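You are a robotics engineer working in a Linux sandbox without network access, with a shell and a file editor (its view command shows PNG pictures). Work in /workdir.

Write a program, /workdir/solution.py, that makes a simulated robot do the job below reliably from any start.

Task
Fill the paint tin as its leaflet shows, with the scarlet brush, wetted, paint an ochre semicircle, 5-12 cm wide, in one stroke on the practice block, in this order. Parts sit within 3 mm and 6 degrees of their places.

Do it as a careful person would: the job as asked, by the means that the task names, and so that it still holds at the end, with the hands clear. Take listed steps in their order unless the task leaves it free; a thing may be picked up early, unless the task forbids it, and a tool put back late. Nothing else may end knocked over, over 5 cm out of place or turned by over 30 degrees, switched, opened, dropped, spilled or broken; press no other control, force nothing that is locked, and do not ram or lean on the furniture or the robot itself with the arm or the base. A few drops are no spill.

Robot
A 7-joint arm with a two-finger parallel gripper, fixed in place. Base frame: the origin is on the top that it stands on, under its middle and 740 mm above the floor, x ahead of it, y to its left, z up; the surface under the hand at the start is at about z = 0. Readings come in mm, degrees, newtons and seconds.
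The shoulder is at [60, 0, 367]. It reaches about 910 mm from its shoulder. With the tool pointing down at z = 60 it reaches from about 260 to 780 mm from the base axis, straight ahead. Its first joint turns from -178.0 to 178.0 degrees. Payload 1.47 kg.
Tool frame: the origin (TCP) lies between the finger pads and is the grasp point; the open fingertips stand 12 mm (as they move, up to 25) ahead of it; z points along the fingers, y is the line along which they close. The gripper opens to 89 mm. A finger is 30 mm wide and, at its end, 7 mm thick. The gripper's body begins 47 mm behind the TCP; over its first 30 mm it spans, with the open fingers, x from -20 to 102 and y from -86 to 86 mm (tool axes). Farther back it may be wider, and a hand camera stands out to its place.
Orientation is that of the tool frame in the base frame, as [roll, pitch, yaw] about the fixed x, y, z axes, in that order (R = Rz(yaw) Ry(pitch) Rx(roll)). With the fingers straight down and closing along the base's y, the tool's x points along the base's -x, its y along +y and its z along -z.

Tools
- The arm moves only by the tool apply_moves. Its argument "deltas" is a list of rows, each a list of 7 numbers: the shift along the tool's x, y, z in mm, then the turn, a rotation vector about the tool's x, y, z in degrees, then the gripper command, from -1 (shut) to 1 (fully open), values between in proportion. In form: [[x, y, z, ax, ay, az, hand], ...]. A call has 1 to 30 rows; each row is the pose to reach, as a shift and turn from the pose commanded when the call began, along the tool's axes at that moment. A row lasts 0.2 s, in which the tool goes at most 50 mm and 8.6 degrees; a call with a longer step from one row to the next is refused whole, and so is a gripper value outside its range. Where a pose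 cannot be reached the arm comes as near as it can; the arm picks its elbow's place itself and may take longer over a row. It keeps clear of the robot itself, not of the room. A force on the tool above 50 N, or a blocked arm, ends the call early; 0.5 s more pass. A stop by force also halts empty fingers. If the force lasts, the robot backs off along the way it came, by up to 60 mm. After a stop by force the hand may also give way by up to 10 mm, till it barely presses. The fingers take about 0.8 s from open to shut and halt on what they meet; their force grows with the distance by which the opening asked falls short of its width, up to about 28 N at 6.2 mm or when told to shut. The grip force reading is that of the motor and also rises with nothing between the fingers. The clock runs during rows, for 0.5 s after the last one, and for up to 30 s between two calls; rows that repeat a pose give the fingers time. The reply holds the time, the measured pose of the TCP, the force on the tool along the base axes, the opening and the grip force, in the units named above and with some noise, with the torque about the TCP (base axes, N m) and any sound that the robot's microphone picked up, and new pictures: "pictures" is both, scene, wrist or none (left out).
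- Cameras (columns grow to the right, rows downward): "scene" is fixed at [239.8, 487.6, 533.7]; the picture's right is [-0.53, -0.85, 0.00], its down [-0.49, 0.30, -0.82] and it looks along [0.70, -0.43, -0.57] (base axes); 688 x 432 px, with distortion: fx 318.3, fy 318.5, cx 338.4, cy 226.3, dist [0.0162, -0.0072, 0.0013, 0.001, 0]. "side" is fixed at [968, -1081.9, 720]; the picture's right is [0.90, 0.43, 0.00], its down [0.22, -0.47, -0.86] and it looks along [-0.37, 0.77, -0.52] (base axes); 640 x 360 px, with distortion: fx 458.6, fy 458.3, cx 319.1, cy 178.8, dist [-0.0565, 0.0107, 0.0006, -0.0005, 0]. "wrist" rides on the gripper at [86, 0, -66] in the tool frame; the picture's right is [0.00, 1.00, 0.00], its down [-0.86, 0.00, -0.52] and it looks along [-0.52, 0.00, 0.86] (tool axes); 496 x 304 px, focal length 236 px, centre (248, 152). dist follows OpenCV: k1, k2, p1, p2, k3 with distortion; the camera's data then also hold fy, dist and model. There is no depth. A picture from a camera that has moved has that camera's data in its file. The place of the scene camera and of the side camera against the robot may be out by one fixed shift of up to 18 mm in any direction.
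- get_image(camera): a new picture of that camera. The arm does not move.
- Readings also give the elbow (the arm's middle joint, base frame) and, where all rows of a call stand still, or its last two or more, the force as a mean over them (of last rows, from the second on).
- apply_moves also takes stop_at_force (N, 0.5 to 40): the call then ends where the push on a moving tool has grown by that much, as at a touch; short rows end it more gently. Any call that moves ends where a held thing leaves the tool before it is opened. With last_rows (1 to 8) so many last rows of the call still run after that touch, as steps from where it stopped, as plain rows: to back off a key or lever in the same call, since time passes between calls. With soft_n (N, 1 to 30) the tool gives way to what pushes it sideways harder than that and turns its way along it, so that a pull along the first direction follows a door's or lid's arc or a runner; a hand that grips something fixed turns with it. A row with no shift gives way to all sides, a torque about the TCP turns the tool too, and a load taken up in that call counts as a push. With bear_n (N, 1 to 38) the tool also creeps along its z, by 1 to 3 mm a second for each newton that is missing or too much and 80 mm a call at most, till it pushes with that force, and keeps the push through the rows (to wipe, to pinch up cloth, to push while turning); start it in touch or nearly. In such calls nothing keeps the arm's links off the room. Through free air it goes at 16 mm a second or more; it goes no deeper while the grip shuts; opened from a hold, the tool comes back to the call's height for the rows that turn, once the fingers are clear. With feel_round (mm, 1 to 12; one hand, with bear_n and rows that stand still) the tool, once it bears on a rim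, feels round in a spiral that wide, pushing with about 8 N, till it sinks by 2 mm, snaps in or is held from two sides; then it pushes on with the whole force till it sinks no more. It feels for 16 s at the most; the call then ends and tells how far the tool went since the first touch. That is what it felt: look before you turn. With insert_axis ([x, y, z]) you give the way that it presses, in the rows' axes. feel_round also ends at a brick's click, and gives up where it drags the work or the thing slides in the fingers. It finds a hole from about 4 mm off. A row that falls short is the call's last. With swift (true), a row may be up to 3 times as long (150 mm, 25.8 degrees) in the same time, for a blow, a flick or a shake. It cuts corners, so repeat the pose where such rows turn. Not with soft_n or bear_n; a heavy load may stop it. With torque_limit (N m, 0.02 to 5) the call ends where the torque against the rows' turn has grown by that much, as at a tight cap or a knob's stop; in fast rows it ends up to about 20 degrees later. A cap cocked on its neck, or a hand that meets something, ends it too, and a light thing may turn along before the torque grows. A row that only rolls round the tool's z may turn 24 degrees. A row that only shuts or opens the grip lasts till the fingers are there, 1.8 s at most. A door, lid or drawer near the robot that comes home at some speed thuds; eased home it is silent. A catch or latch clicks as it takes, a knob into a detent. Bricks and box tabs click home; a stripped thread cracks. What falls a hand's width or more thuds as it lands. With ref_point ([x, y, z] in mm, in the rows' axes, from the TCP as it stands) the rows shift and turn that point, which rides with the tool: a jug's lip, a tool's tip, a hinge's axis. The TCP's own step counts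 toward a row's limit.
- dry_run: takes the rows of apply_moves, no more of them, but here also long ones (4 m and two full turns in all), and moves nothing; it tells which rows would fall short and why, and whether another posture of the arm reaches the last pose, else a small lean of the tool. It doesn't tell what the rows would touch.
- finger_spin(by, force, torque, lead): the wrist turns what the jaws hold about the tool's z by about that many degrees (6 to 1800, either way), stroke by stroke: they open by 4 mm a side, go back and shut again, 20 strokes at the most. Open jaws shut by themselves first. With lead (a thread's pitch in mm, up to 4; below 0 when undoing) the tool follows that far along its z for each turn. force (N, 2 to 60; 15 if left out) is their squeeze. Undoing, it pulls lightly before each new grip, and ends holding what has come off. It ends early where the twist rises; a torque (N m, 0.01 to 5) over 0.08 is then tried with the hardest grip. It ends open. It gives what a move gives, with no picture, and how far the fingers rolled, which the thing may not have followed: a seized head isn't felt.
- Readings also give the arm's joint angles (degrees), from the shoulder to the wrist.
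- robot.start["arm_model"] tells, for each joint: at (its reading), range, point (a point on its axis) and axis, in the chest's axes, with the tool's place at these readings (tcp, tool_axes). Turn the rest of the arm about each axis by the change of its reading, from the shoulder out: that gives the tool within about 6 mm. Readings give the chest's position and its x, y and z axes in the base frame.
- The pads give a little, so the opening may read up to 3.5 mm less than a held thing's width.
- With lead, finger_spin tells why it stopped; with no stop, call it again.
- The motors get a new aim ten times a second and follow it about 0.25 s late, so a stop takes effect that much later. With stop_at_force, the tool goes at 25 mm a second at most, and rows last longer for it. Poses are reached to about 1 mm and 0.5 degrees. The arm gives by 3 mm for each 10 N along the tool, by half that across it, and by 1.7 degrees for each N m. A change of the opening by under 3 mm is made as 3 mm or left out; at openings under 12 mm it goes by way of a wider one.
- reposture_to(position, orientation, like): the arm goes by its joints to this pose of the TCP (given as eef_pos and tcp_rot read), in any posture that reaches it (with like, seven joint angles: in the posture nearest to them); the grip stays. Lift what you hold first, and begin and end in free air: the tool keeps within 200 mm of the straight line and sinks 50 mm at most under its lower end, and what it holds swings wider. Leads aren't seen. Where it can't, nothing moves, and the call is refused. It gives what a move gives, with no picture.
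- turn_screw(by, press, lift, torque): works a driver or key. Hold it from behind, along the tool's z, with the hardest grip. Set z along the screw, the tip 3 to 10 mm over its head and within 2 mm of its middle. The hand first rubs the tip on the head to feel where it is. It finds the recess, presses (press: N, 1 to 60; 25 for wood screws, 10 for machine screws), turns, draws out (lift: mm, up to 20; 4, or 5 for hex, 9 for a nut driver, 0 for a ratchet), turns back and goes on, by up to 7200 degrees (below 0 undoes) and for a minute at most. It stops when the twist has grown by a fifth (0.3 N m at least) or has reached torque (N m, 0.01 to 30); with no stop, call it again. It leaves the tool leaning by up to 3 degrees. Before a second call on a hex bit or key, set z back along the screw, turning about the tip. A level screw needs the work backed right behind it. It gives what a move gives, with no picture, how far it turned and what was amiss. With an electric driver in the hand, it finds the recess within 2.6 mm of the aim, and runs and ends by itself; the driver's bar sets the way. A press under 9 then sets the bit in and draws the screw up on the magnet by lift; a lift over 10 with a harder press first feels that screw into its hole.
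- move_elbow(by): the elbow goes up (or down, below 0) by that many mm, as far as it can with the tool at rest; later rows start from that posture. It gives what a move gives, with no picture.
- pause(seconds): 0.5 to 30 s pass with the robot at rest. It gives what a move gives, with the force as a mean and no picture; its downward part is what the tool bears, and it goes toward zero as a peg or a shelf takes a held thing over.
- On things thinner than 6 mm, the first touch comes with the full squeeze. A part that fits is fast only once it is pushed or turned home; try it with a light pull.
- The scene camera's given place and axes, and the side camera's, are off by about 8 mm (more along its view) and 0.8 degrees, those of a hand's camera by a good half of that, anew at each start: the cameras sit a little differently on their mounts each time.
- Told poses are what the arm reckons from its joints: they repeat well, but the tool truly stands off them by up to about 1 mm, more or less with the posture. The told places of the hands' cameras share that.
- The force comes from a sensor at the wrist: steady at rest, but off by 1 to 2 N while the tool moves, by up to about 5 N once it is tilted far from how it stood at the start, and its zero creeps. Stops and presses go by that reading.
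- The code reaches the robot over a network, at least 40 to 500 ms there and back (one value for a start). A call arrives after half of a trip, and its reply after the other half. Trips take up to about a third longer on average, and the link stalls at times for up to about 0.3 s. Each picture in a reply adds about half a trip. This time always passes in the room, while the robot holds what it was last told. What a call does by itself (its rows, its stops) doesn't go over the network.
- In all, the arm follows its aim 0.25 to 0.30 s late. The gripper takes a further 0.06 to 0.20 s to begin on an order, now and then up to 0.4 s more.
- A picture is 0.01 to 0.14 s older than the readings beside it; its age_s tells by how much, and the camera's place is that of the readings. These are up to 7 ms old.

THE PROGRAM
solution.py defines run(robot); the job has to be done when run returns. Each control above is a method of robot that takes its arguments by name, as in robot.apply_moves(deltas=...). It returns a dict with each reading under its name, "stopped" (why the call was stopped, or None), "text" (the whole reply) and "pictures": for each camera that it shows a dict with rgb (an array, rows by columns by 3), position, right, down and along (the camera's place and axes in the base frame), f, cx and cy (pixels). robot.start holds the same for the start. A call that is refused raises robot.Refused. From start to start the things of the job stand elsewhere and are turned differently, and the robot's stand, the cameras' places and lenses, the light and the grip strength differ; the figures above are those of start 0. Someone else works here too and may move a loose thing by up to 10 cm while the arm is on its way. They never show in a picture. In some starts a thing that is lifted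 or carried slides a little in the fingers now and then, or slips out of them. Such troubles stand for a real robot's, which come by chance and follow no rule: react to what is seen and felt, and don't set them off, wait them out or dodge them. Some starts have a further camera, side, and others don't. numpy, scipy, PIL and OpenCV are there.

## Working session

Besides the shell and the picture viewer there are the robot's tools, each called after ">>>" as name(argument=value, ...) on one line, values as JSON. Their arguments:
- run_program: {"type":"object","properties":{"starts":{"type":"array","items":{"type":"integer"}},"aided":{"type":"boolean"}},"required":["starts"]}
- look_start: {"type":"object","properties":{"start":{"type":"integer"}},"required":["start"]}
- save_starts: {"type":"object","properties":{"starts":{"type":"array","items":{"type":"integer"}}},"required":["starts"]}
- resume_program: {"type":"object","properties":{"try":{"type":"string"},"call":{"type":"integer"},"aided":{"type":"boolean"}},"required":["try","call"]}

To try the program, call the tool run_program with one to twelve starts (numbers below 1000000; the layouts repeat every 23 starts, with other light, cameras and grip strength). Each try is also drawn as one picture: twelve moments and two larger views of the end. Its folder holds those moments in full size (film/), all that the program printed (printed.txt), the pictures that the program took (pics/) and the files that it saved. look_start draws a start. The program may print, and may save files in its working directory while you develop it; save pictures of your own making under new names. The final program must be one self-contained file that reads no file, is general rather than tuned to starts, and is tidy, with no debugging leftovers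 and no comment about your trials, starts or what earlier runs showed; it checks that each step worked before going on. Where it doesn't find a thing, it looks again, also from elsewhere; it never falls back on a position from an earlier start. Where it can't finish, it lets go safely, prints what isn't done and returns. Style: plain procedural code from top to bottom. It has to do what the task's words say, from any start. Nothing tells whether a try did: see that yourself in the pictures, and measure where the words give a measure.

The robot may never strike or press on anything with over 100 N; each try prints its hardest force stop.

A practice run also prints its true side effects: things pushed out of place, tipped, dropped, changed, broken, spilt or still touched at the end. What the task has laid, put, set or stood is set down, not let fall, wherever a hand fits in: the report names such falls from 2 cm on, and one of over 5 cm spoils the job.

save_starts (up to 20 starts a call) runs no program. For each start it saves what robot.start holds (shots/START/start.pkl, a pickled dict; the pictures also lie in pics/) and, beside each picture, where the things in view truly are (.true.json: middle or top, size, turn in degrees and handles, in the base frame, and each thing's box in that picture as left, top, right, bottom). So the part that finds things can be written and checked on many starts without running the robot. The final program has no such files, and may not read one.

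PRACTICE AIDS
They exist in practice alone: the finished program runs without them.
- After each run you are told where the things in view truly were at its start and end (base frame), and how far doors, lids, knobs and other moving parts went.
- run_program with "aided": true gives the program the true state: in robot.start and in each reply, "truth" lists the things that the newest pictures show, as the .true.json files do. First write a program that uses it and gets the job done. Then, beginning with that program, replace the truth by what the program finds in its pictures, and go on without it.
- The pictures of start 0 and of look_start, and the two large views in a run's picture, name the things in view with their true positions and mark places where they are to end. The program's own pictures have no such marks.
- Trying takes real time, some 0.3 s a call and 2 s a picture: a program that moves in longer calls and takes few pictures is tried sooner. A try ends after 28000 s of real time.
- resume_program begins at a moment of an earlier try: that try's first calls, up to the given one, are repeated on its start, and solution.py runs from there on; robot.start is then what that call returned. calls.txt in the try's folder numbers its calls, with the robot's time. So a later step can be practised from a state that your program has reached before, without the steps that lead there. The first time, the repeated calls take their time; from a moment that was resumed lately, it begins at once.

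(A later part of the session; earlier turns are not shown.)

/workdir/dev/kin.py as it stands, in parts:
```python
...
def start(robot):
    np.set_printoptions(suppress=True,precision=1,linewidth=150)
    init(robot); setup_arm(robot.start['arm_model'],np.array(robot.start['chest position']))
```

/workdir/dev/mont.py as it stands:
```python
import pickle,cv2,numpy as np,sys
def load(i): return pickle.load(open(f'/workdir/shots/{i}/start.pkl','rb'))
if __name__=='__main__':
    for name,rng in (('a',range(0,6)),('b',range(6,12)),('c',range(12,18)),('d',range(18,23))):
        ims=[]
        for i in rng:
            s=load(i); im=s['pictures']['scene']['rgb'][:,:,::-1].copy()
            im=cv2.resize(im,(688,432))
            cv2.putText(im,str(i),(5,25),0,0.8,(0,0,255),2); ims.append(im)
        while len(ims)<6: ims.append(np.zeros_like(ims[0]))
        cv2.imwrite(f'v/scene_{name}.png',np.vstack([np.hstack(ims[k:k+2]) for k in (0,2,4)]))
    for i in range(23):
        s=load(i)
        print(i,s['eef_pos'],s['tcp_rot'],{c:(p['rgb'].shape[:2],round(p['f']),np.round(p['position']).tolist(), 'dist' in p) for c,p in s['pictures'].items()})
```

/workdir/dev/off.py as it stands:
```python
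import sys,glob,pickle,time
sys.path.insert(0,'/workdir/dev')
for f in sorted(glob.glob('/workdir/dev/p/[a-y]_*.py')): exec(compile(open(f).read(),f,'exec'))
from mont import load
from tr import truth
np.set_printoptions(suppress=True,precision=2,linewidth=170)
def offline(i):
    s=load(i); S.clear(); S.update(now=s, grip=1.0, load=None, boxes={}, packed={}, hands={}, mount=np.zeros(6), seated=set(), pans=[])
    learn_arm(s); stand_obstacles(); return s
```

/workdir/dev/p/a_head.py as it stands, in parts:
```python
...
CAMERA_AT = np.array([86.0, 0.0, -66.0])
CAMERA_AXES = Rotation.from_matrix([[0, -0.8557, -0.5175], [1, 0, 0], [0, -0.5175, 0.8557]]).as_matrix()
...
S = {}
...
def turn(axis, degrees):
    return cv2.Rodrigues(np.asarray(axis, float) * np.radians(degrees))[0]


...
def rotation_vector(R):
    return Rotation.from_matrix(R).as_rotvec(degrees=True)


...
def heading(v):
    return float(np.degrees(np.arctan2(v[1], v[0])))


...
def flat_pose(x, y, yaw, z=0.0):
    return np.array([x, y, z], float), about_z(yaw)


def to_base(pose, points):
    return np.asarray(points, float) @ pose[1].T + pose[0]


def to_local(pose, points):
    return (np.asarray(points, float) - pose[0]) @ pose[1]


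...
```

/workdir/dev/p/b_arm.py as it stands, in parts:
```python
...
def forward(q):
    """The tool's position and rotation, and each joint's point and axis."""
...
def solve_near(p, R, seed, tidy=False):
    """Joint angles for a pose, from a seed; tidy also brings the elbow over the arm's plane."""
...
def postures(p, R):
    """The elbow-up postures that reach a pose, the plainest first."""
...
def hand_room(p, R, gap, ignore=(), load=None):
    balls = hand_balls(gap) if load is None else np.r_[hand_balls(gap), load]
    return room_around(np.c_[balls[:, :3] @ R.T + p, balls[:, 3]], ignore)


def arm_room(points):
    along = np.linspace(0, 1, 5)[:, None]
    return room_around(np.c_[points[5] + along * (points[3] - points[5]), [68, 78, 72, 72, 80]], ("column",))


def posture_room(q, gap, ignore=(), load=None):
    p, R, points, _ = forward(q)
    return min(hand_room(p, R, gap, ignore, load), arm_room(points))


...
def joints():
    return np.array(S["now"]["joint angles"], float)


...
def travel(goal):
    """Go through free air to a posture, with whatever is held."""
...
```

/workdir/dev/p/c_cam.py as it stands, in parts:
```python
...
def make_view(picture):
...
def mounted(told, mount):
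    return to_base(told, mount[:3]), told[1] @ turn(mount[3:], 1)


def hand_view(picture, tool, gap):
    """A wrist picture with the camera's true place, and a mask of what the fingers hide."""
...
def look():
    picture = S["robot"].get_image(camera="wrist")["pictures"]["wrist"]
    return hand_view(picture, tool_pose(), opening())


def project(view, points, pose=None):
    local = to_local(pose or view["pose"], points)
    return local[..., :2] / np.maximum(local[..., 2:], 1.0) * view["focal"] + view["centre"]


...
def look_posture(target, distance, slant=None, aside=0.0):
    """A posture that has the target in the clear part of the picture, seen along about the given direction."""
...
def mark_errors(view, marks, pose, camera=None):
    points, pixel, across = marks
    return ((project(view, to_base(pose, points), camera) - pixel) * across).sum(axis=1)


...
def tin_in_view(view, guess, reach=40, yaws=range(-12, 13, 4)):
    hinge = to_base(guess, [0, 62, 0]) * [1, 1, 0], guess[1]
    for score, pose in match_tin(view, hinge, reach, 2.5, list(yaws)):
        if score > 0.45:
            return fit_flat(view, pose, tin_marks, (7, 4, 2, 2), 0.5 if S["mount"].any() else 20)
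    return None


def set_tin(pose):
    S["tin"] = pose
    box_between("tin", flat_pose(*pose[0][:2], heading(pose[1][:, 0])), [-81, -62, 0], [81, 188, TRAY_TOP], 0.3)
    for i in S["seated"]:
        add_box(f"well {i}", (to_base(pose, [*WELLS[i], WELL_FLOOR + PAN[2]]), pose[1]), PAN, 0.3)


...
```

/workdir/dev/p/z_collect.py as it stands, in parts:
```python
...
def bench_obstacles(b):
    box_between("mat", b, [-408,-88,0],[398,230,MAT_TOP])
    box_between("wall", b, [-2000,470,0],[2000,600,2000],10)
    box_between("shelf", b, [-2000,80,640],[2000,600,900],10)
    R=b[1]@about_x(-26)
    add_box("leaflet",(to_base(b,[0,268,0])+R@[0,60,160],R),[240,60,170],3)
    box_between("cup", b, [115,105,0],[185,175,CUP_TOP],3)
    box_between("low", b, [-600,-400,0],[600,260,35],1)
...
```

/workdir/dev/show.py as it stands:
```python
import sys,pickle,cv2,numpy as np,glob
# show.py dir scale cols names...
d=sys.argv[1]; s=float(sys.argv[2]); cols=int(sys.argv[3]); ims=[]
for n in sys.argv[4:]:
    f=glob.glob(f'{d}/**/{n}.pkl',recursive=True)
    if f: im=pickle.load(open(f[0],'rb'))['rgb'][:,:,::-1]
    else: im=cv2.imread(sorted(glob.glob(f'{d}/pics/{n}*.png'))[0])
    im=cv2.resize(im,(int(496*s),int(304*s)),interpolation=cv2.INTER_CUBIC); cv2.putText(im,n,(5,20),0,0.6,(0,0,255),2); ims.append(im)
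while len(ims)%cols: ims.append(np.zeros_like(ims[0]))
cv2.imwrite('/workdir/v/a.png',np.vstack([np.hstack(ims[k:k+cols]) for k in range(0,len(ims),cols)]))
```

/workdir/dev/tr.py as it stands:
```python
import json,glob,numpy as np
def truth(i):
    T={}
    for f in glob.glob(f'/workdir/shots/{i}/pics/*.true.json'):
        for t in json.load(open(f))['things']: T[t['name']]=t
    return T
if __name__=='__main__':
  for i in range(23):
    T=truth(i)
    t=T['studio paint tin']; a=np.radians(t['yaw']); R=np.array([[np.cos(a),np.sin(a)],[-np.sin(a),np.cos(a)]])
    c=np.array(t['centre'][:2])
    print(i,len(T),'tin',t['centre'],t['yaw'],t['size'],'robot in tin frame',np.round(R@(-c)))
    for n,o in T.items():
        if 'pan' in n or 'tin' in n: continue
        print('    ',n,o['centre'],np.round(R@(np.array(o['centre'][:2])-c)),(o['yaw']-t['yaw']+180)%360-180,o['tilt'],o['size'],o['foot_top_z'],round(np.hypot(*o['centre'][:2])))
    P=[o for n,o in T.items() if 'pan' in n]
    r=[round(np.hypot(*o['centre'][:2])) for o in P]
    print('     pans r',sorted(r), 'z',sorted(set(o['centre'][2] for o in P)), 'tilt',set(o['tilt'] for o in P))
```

View /workdir/start0/pics/000_scene.png

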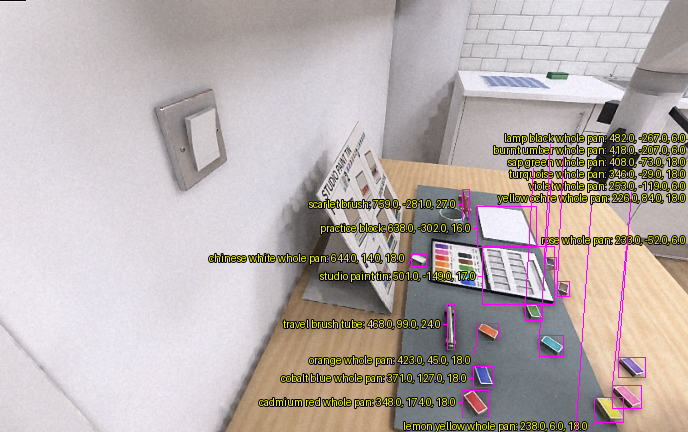

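>>> run_program(starts=[2], aided=true)

```text
start 2: the program ran to its end; ended at 179 s after 109 calls; force stops 0; side effects: none; picture: runs/011_start2/film.png
truly, at the start (base frame, mm): studio paint tin middle [490.0, 230.0, 17.0], turned 0.0 degrees; lemon yellow whole pan middle [389.0, 127.0, 6.0], turned 126.0 degrees; yellow ochre whole pan middle [165.0, 206.0, 18.0], turned 116.0 degrees; orange whole pan middle [450.0, 475.0, 13.0], turned -22.0 degrees; cadmium red whole pan middle [193.0, 417.0, 18.0], turned 153.0 degrees; rose whole pan middle [169.0, 153.0, 18.0], turned -171.0 degrees; violet whole pan middle [568.0, 135.0, 13.0], turned 155.0 degrees; cobalt blue whole pan middle [245.0, 424.0, 18.0], turned -46.0 degrees; turquoise whole pan middle [119.0, 257.0, 18.0], turned -43.0 degrees; sap green whole pan middle [236.0, 217.0, 18.0], turned 142.0 degrees; burnt umber whole pan middle [297.0, 122.0, 10.0], turned 122.0 degrees; lamp black whole pan middle [235.0, 134.0, 13.0], turned 141.0 degrees; chinese white whole pan middle [367.0, 345.0, 18.0], turned -120.0 degrees; travel brush tube middle [290.0, 380.0, 24.0], turned 0.0 degrees; scarlet brush middle [765.0, 320.0, 27.0], turned 180.0 degrees; practice block middle [695.0, 220.0, 16.0], turned 0.0 degrees
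truly, at the end (base frame, mm): studio paint tin middle [490.0, 230.0, 17.0], turned 0.0 degrees; lemon yellow whole pan middle [389.0, 127.0, 6.0], turned 126.0 degrees; yellow ochre whole pan middle [165.0, 206.0, 18.0], turned 116.0 degrees; orange whole pan middle [450.0, 475.0, 13.0], turned -22.0 degrees; cadmium red whole pan middle [193.0, 417.0, 18.0], turned 153.0 degrees; rose whole pan middle [169.0, 153.0, 18.0], turned -171.0 degrees; violet whole pan middle [568.0, 135.0, 13.0], turned 155.0 degrees; cobalt blue whole pan middle [245.0, 424.0, 18.0], turned -46.0 degrees; turquoise whole pan middle [119.0, 257.0, 18.0], turned -43.0 degrees; sap green whole pan middle [236.0, 217.0, 18.0], turned 142.0 degrees; burnt umber whole pan middle [297.0, 122.0, 10.0], turned 122.0 degrees; lamp black whole pan middle [235.0, 134.0, 13.0], turned 141.0 degrees; chinese white whole pan middle [367.0, 345.0, 18.0], turned -120.0 degrees; travel brush tube middle [290.0, 380.0, 24.0], turned 0.0 degrees; scarlet brush middle [765.0, 320.0, 27.0], turned 180.0 degrees; practice block middle [695.0, 220.0, 16.0], turned 0.0 degrees
tin [491.43 226.43  -7.9 ] -0.2078974337728452
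cal [487.85 230.8   -1.18] -0.6860836312509361 [-3.46  3.07 -6.58  0.47 -0.36  0.49]
-330 130 no free way
-330 -90 no free way
real 133
```

```bash
cd /workdir && ls runs/011_start2 runs/011_start2/pics | head -80 | tr '\n' ' '; head -60 runs/011_start2/calls.txt | cut -c1-150
```

```text
runs/011_start2: calls.txt data.pkl film film.png pics printed.txt solution.py  runs/011_start2/pics: 000_scene.json 000_scene.png 000_side.json 000_side.png 000_wrist.json 000_wrist.png 003_wrist.json 003_wrist.png 008_wrist.json 008_wrist.png 010_wrist.json 010_wrist.png 013_wrist.json 013_wrist.png 016_wrist.json 016_wrist.png 019_wrist.json 019_wrist.png 022_wrist.json 022_wrist.png 025_wrist.json 025_wrist.png 028_wrist.json 028_wrist.png 030_wrist.json 030_wrist.png 033_wrist.json 033_wrist.png 038_wrist.json 038_wrist.png 041_wrist.json 041_wrist.png 045_wrist.json 045_wrist.png 049_wrist.json 049_wrist.png 052_wrist.json 052_wrist.png 054_wrist.json 054_wrist.png 056_wrist.json 056_wrist.png 060_wrist.json 060_wrist.png 066_wrist.json 066_wrist.png 072_wrist.json 072_wrist.png 077_wrist.json 077_wrist.png 080_wrist.json 080_wrist.png 084_wrist.json 084_wrist.png 087_wrist.json 087_wrist.png 089_wrist.json 089_wrist.png 093_wrist.json 093_wrist.png 095_wrist.json 095_wrist.png 098_wrist.json 098_wrist.png 100_wrist.json 100_wrist.png 103_wrist.json 103_wrist.png 105_wrist.json 105_wrist.png 1 6.0 s reposture_to
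2 6.3 s get_image
3 9.6 s reposture_to
4 11.6 s reposture_to
5 13.6 s reposture_to
6 13.9 s get_image
7 16.2 s reposture_to
8 16.5 s get_image
9 18.6 s reposture_to
10 18.9 s get_image
11 21.3 s reposture_to
12 23.5 s reposture_to
13 23.8 s get_image
14 26.7 s reposture_to
15 27.1 s get_image
16 29.1 s reposture_to
17 29.4 s get_image
18 32.0 s reposture_to
19 33.4 s reposture_to
20 33.7 s get_image
21 35.5 s reposture_to
22 35.8 s get_image
23 38.7 s reposture_to
24 39.0 s get_image
25 40.8 s reposture_to
26 41.1 s get_image
27 43.9 s reposture_to
28 45.5 s reposture_to
29 47.1 s reposture_to
30 47.4 s get_image
31 49.8 s reposture_to
32 51.2 s reposture_to
33 51.6 s get_image
34 53.1 s reposture_to
35 54.6 s reposture_to
36 55.0 s get_image
37 60.1 s reposture_to
38 64.3 s reposture_to
39 64.7 s get_image
40 65.9 s reposture_to
41 66.2 s get_image
42 68.0 s reposture_to
43 68.4 s get_image
44 70.0 s reposture_to
45 70.3 s get_image
46 73.3 s reposture_to
47 76.0 s reposture_to
48 76.3 s get_image
49 77.7 s reposture_to
50 80.3 s reposture_to
51 83.0 s reposture_to
52 84.2 s reposture_to
53 84.6 s get_image
54 86.0 s reposture_to
55 89.8 s reposture_to
56 91.0 s reposture_to
57 91.4 s get_image
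58 92.7 s reposture_to
59 95.7 s reposture_to
60 97.0 s reposture_to
```

```bash
cd /workdir && python3 dev/show.py runs/011_start2 0.85 4 003 008 010 013 016 019 022 025 028 030 033 038 041 045 049 052
```

```text
(no output)
```

View /workdir/v/a.png

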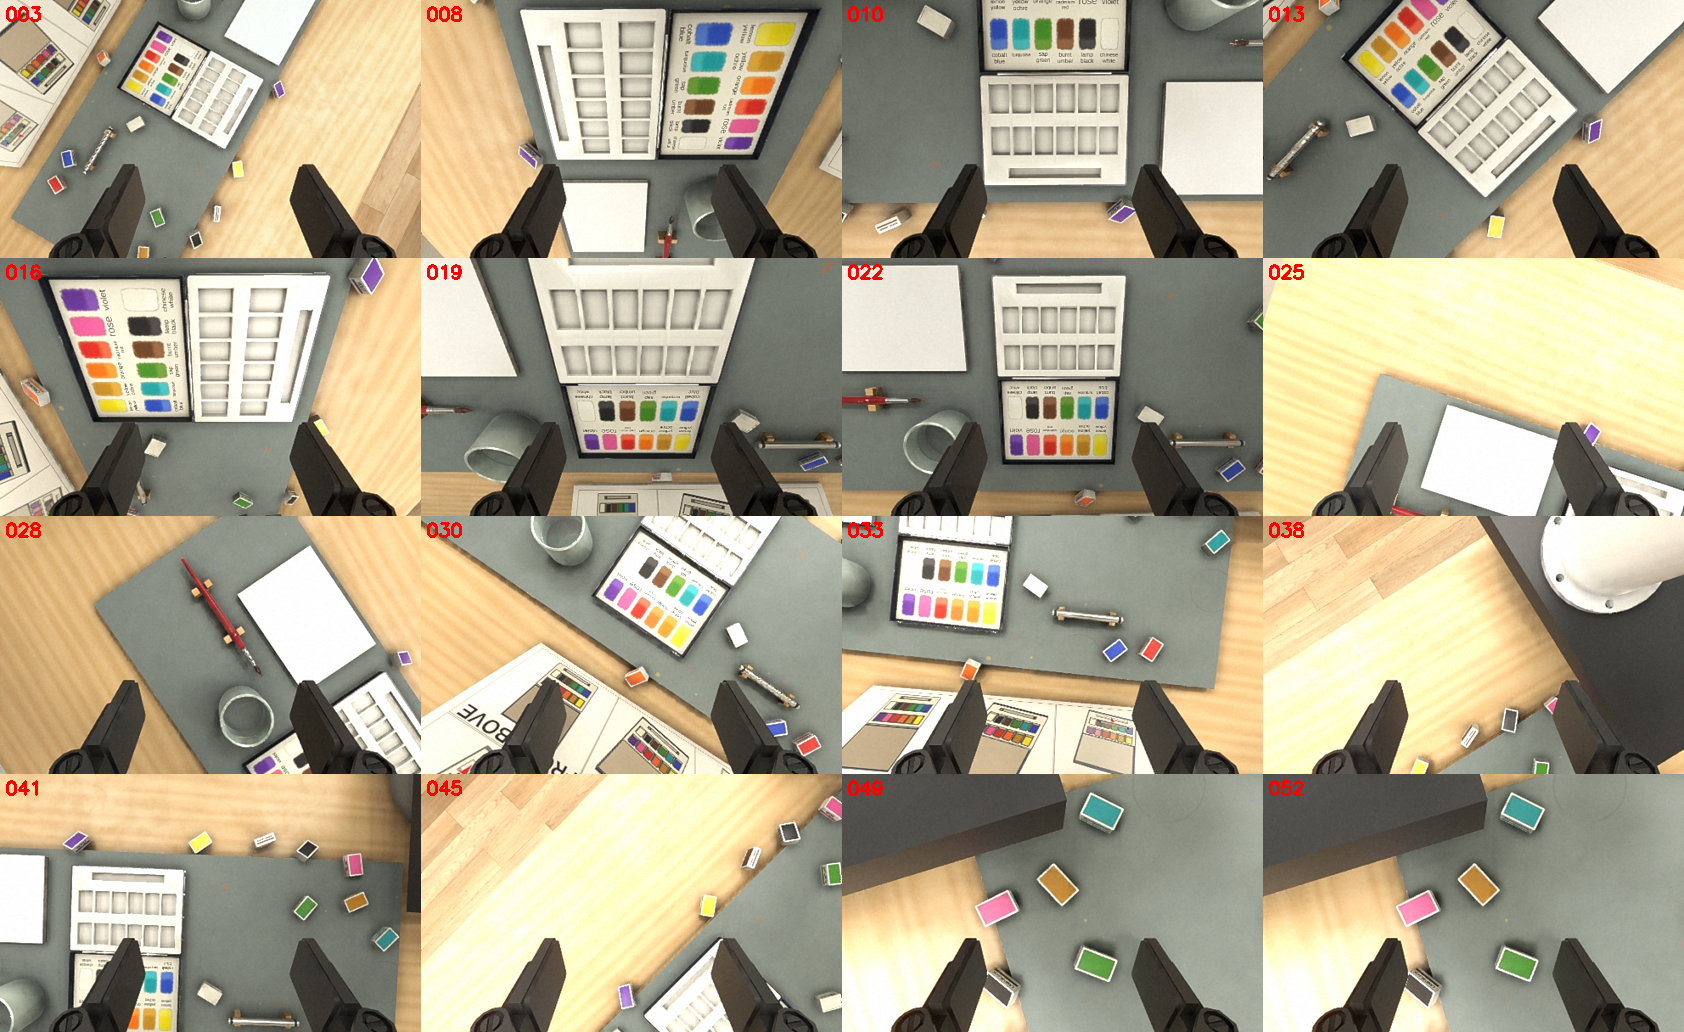

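```bash
cd /workdir && cat runs/011_start2/pics/008_wrist.json | head -c 900; echo; cat > dev/t1.py <<'EOF'
exec(open('dev/off.py').read())
import json
offline(2)
D=pickle.load(open('runs/011_start2/data.pkl','rb'))
for v in D['survey']+[v for n,vs in D['close'] for v in vs][:6]:
    print(to_local(v['tool'],v['told'][0]), rotation_vector(CAMERA_AXES.T@v['tool'][1].T@v['told'][1]), v['focal'], v['centre'])
EOF
python3 dev/t1.py
```

```text
{"position": [409.7, 266.9, 203.5], "right": [0.0047, 1.0, 0.0008], "down": [0.8535, -0.0045, 0.5211], "along": [0.5211, -0.0018, -0.8535], "f": 235.6, "cx": 248.0, "cy": 152.0, "age_s": 0.092}
[ 85.23   0.74 -67.26] [ 0.04 -0.14 -0.12] [235.6 235.6] [247.5 151.5]
[ 86.6    0.87 -67.21] [-0.01  0.01 -0.04] [235.6 235.6] [247.5 151.5]
[ 86.06   0.19 -66.51] [-0.04 -0.03 -0.04] [235.6 235.6] [247.5 151.5]
[ 86.25   0.43 -66.49] [0.02 0.1  0.02] [235.6 235.6] [247.5 151.5]
[ 86.44   0.69 -65.8 ] [ 0.06  0.03 -0.09] [235.6 235.6] [247.5 151.5]
[ 86.32   0.73 -66.09] [-0.09 -0.1   0.01] [235.6 235.6] [247.5 151.5]
[ 87.07   1.35 -65.78] [-0.02 -0.05 -0.17] [235.6 235.6] [247.5 151.5]
[ 86.44   0.08 -66.03] [0.11 0.02 0.05] [235.6 235.6] [247.5 151.5]
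[ 86.63  -0.02 -65.83] [ 0.    0.03 -0.04] [235.6 235.6] [247.5 151.5]
[ 86.98   0.47 -65.61] [0.02 0.09 0.05] [235.6 235.6] [247.5 151.5]
[ 86.67   0.19 -66.27] [0.07 0.09 0.03] [235.6 235.6] [247.5 151.5]
[ 86.18  -0.56 -66.2 ] [ 0.05 -0.02 -0.03] [235.6 235.6] [247.5 151.5]
[ 86.67   0.33 -66.25] [-0.05  0.01  0.02] [235.6 235.6] [247.5 151.5]
```

```bash
cd /workdir && cat > dev/t1.py <<'EOF'
exec(open('dev/off.py').read())
import json
offline(2)
def picview(d,n,gap=88.8):
    p=json.load(open(f'{d}/pics/{n}_wrist.json')); p['rgb']=cv2.imread(f'{d}/pics/{n}_wrist.png')[:,:,::-1]
    v=make_view(p); R=v['told'][1]@CAMERA_AXES.T
    return hand_view(p,(v['told'][0]-R@CAMERA_AT,R),gap)
tin=flat_pose(490,230,0)
for rnd in range(2):
    fits=[]
    for n in '003 008 010 013 016 019 022 033 041'.split():
        v=picview('runs/011_start2',n); f=tin_in_view(v,tin)
        if f: fits.append((v,f[1])); print(n,f[0][0],round(heading(f[0][1][:,0]),2),len(f[1][0]))
    def errors(x,extra):
        seen=[]
        for view,marks in fits:
            v=dict(view)
            if extra: v['focal']=v['focal']*(1+x[10]); v['centre']=v['centre']+x[11:13]
            seen.append(mark_errors(v,marks,flat_pose(*x[6:10]),mounted(view['told'],x[:6])))
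        return np.concatenate(seen+[x[:3]/10,x[3:6],x[9:10]*2,x[10:]*[50,.3,.3]])
    for extra in (1,0):
        fit=least_squares(errors,[0]*6+[490,230,0,0,0,0,0],loss='soft_l1',f_scale=.5,args=(extra,))
        print(fit.x,np.sqrt(np.mean(fit.fun**2)))
    S['mount']=fit.x[:6]
EOF
python3 dev/t1.py
```

```text
003 [491.43 226.41  -7.89] -0.21 109
008 [490.69 235.29  -7.78] -0.09 107
010 [492.96 231.26  -7.79] -0.04 86
013 [491.74 227.1   -7.66] -0.2 103
016 [485.83 226.39  -7.32] -0.11 100
019 [483.74 233.66  -7.71] -0.1 77
022 [483.43 231.38  -8.58] -0.1 110
033 [482.41 231.27  -9.5 ] -0.45 41
041 [483.97 229.29  -7.87] -0.23 78
[ -3.63   2.61  -6.24   0.67  -0.11  -0.2  488.33 230.79   0.04  -1.33   0.     0.39  -1.36] 0.448151166671561
[ -3.73   2.99  -6.63   0.43  -0.17  -0.24 488.37 230.77   0.08  -1.13   0.     0.     0.  ] 0.46405930245998817
003 [488.45 230.73  -0.08] -0.0 109
008 [488.27 230.65  -1.31] 0.06 110
010 [488.49 230.81  -0.96] 0.15 93
013 [488.42 230.34  -0.7 ] 0.03 103
016 [488.33 231.05  -0.99] 0.09 101
019 [488.36 230.66  -1.06] 0.04 84
022 [488.27 230.84  -1.55] 0.1 110
041 [488.4  230.54  -0.58] 0.12 83
[ -3.65   2.83  -6.85   0.51  -0.06  -0.28 488.37 230.76   0.12  -1.16   0.     0.54  -0.51] 0.31431737770257867
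[ -3.8    3.02  -6.7    0.43  -0.14  -0.3  488.41 230.74   0.14  -1.     0.     0.     0.  ] 0.3219886298127849
```

```bash
cd /workdir && python3 dev/show.py runs/011_start2 1 4 060 066 072 077 080 084 087 089 093 095 098 100
```

```text
(no output)
```

View /workdir/v/a.png

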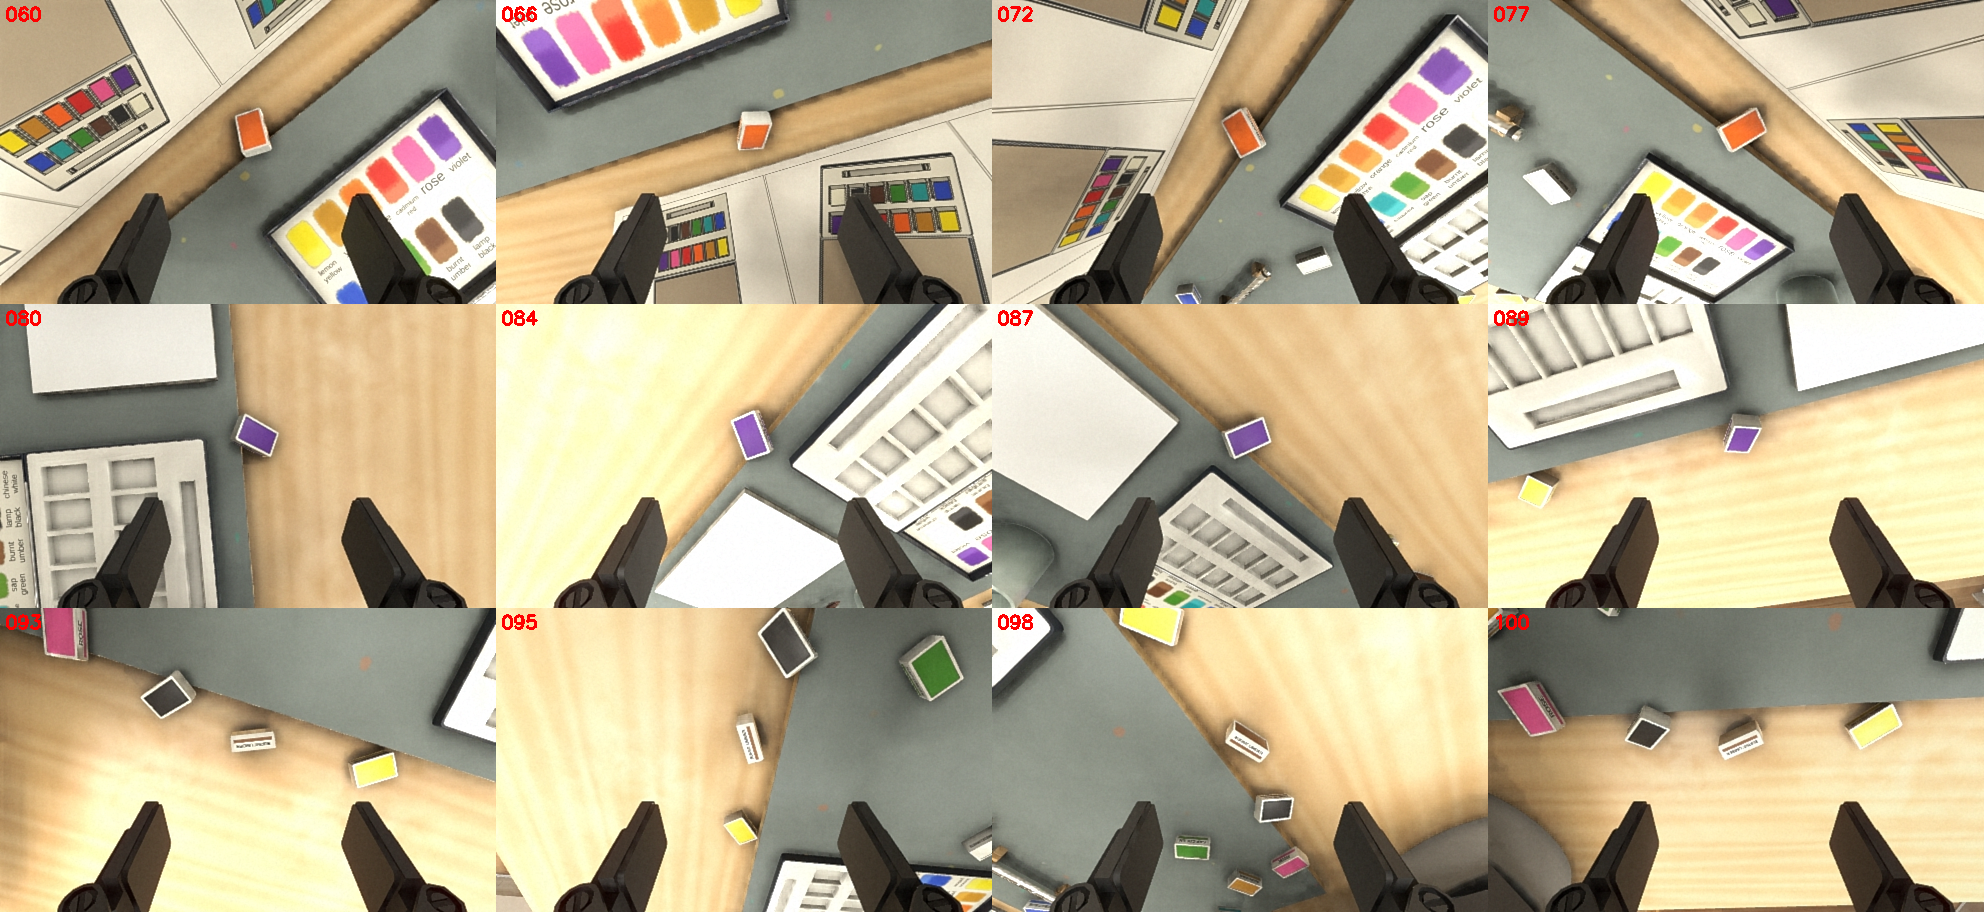

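```bash
cd /workdir && cat > dev/crops.py <<'EOF'
exec(open('/workdir/dev/off.py').read())
# crops.py run [filter]
D=pickle.load(open(sys.argv[1]+'/data.pkl','rb')); rows=[]
for n,vs in D['close']:
    if 'pan' not in n: continue
    row=[]
    for v in vs:
        c=project(v,np.array(v['truth'][n]['centre'])).astype(int)
        im=cv2.getRectSubPix(v['rgb'][:,:,::-1].copy(),(70,70),(float(c[0]),float(c[1])))
        row.append(cv2.resize(im,(245,245),interpolation=cv2.INTER_CUBIC))
    while len(row)<4: row.append(np.zeros((245,245,3),'u1'))
    rows.append(np.hstack(row))
if len(rows)%2: rows.append(rows[0]*0)
cv2.imwrite('/workdir/v/a.png',np.vstack([np.hstack(rows[k:k+2]) for k in range(0,len(rows),2)]))
EOF
python3 dev/crops.py runs/011_start2
```

```text
(no output)
```

View /workdir/v/a.png

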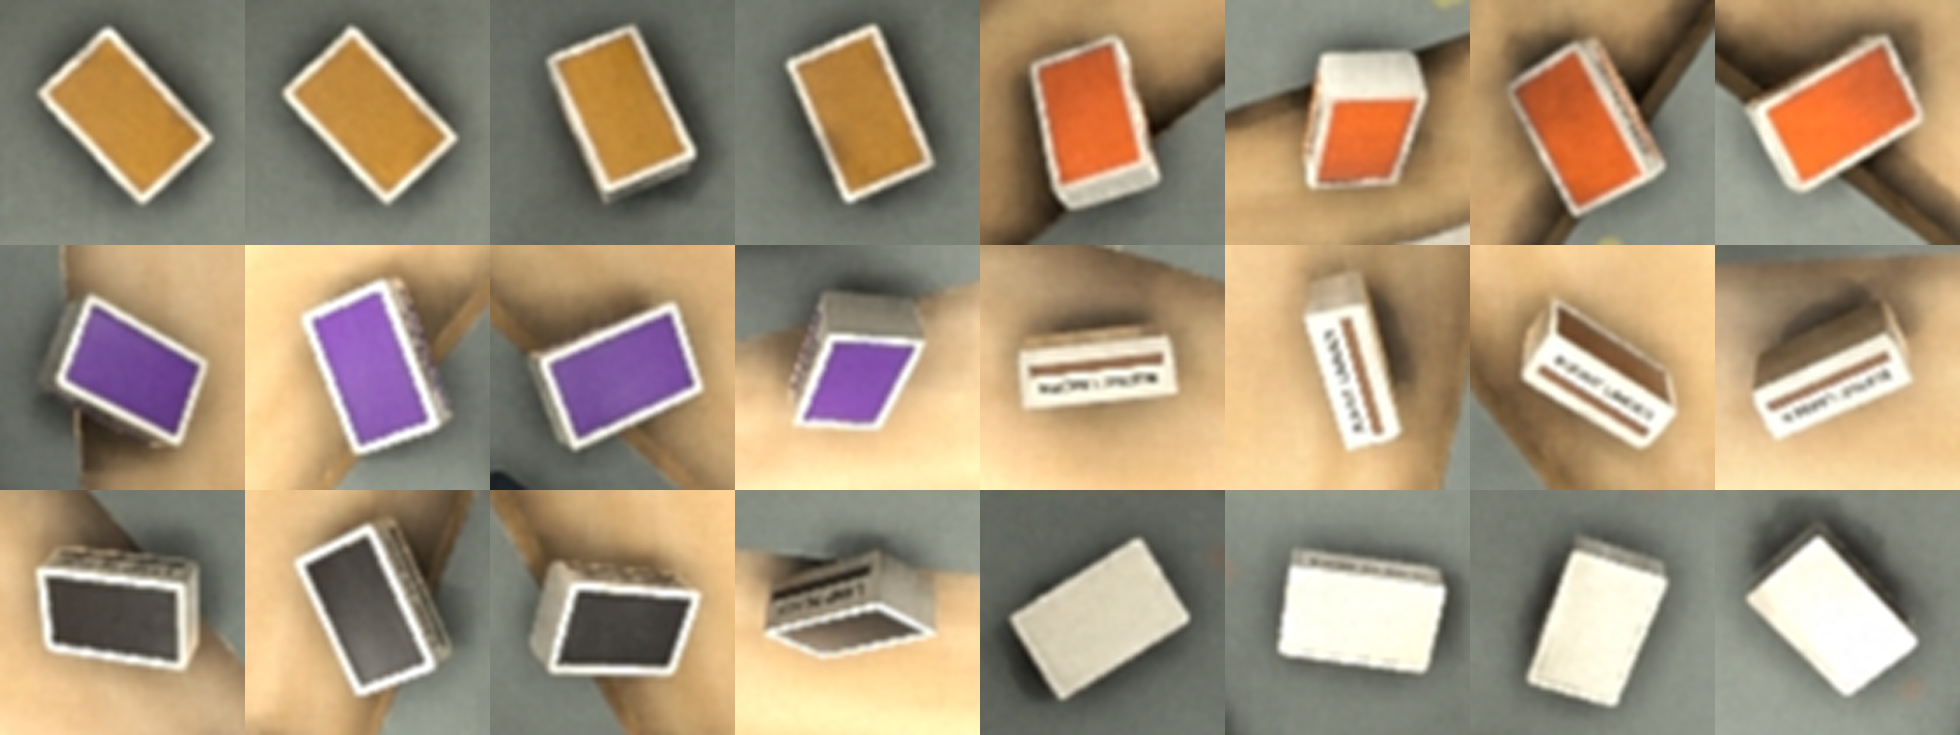

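```bash
cd /workdir
cat > dev/fake.py <<'EOF'
# kinematic stand-in for the robot (planning tests)
class Fake:
    class Refused(Exception): pass
    def __init__(s,start):
        s.start=start; s.q=np.array(start['joint angles'],float); s.gap=88.8; s.calls=0; s.minroom=99; s.log=[]
    def reply(s,stopped=None):
        p,R=forward(s.q)[:2]; s.calls+=1
        return {'eef_pos':p.tolist(),'tcp_rot':Rotation.from_matrix(R).as_euler('xyz',degrees=True).tolist(),'joint angles':s.q.tolist(),'finger_gap':s.gap,'stopped':stopped,'wrist_force':[0,0,0],'grasp_force':0,
          'pictures':{'wrist':{'rgb':np.zeros((304,496,3),'u1'),'position':p+R@CAMERA_AT,'right':(R@CAMERA_AXES)[:,0],'down':(R@CAMERA_AXES)[:,1],'along':(R@CAMERA_AXES)[:,2],'f':236,'cx':248,'cy':152}}}
    def reposture_to(s,position,orientation,like):
        s.q=np.array(like,float); return s.reply()
    def apply_moves(s,deltas,**k):
        p0,R0=forward(s.q)[:2]
        for r in deltas:
            q=solve_near(p0+R0@r[:3],R0@turn(r[3:6],1),s.q)
            if q is None: print('ROW UNREACHABLE'); break
            s.q=q; s.gap=(r[6]+1)*44.5
        return s.reply()
    def get_image(s,camera): return s.reply()
def fake(i):
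    st=offline(i); S['robot']=Fake(st); T=truth(i); t=T['studio paint tin']
    return T,flat_pose(*t['centre'][:2],t['yaw'])
EOF
cat > dev/t2.py <<'EOF'
exec(open('dev/off.py').read()); exec(open('dev/fake.py').read()); exec(open('dev/p/z_collect.py').read())
T,tin=fake(2); bench_obstacles(tin); set_tin(tin)
for x,y in ((0,190),(-160,170),(-330,130),(-330,-90)):
    q=look_posture(to_base(tin,[x,y,10]),290); print(x,y,joints(),q,forward(q)[0],posture_room(q,89))
    try: travel(q)
    except Trouble as e:
        print(e); b=joints()
        for t in np.linspace(0,1,11): 
            qq=b+t*(q-b); p,R,pts,_=forward(qq); print(t,p,round(hand_room(p,R,89)),round(arm_room(pts)))
        print(S['arm']['range'].T)
EOF
python3 dev/t2.py
```

```text
0 190 [  44.6  -16.9    6.6  145.5    2.5   51.3 -130.6] [ 44.36  13.86  -0.02 137.56  -0.03  -1.43   0.03] [447.99 378.96 199.33] 114.26406046117859
-160 170 [ 44.36  13.86  -0.02 137.56  -0.03  -1.43   0.03] [ 72.77  33.04  -2.5   93.31 -20.15  76.42 143.17] [304.27 452.79 199.33] 17.74277655377591
-330 130 [ 72.77  33.04  -2.5   93.31 -20.15  76.42 143.17] [ 87.8   20.96  -1.07 111.34 -13.55  75.13 158.93] [135.67 413.45 199.33] 19.01440303396565
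-330 -90 [ 87.8   20.96  -1.07 111.34 -13.55  75.13 158.93] [ 91.62 -25.71   2.01 164.63 -20.2   65.85 151.17] [118.85 181.9  199.33] 48.90082582002974
```

```bash
cd /workdir && cat > dev/t2.py <<'EOF'
exec(open('dev/off.py').read()); exec(open('dev/fake.py').read()); exec(open('dev/p/z_collect.py').read())
T,tin=fake(2); D=pickle.load(open('runs/011_start2/data.pkl','rb')); tin=D['tin']; bench_obstacles(tin); set_tin(tin)
print(S['arm']['range'].T)
for v in D['survey']: print(v['tool'][0],[q for q in postures(*v['tool'])])
S['robot'].q=postures(*D['survey'][3]['tool'])[0]; S['now']=S['robot'].reply()
for x,y in ((-330,130),(-330,-90)):
    q=look_posture(to_base(tin,[x,y,10]),290); print(x,y,joints(),q,forward(q)[0],posture_room(q,89))
    try: travel(q)
    except Trouble as e:
        print(e); b=joints()
        for t in np.linspace(0,1,11): 
            qq=b+t*(q-b); p,R,pts,_=forward(qq); print(t,p,round(hand_room(p,R,89)),round(arm_room(pts)),pts[3])
EOF
python3 dev/t2.py
```

```text
[[-175. -116. -175.   -3. -175.  -95. -175.]
 [ 175.  118.  175.  181.  175.  178.  175.]]
[737.9 153.6 198.3] [array([ 24.83,  57.44,  -5.71,  55.2 , -26.42,  71.82, 103.06])]
[709.4 372.4 197.7] [array([ 40.3 ,  61.4 ,  -6.36,  50.43, -26.28,  61.08,  83.49])]
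[457.8 468.5 197.8] [array([ 62.21,  46.59,  -4.34,  72.39, -24.74,  75.92, 123.85])]
[324.2 460.3 198. ] [array([ 67.97,  41.15,  -1.89,  79.36, -13.29,  86.08, 154.36])]
[236.2  44.2 197.8] [array([ 28.98, -22.56,   1.21, 162.08, -14.01,  68.12, 160.73])]
[364.4 250.5 198. ] [array([ 51.1 ,  13.54,  -1.13, 122.89, -20.78,  68.17, 149.82])]
[487.5  71.6 198.2] [array([ 17.67,  23.21,  -1.18, 108.17, -13.59,  75.96, 158.57])]
-330 130 [ 67.97  41.15  -1.89  79.36 -13.29  86.08 154.36] [ 88.01  21.8   -1.11 110.31 -13.56  75.3  158.79] [134.83 418.07 198.15] 21.042692682881963
-330 -90 [ 88.01  21.8   -1.11 110.31 -13.56  75.3  158.79] [ 93.05 -25.09   2.   164.42 -20.45  65.39 151.12] [114.37 185.37 198.15] 52.03661371051939
```

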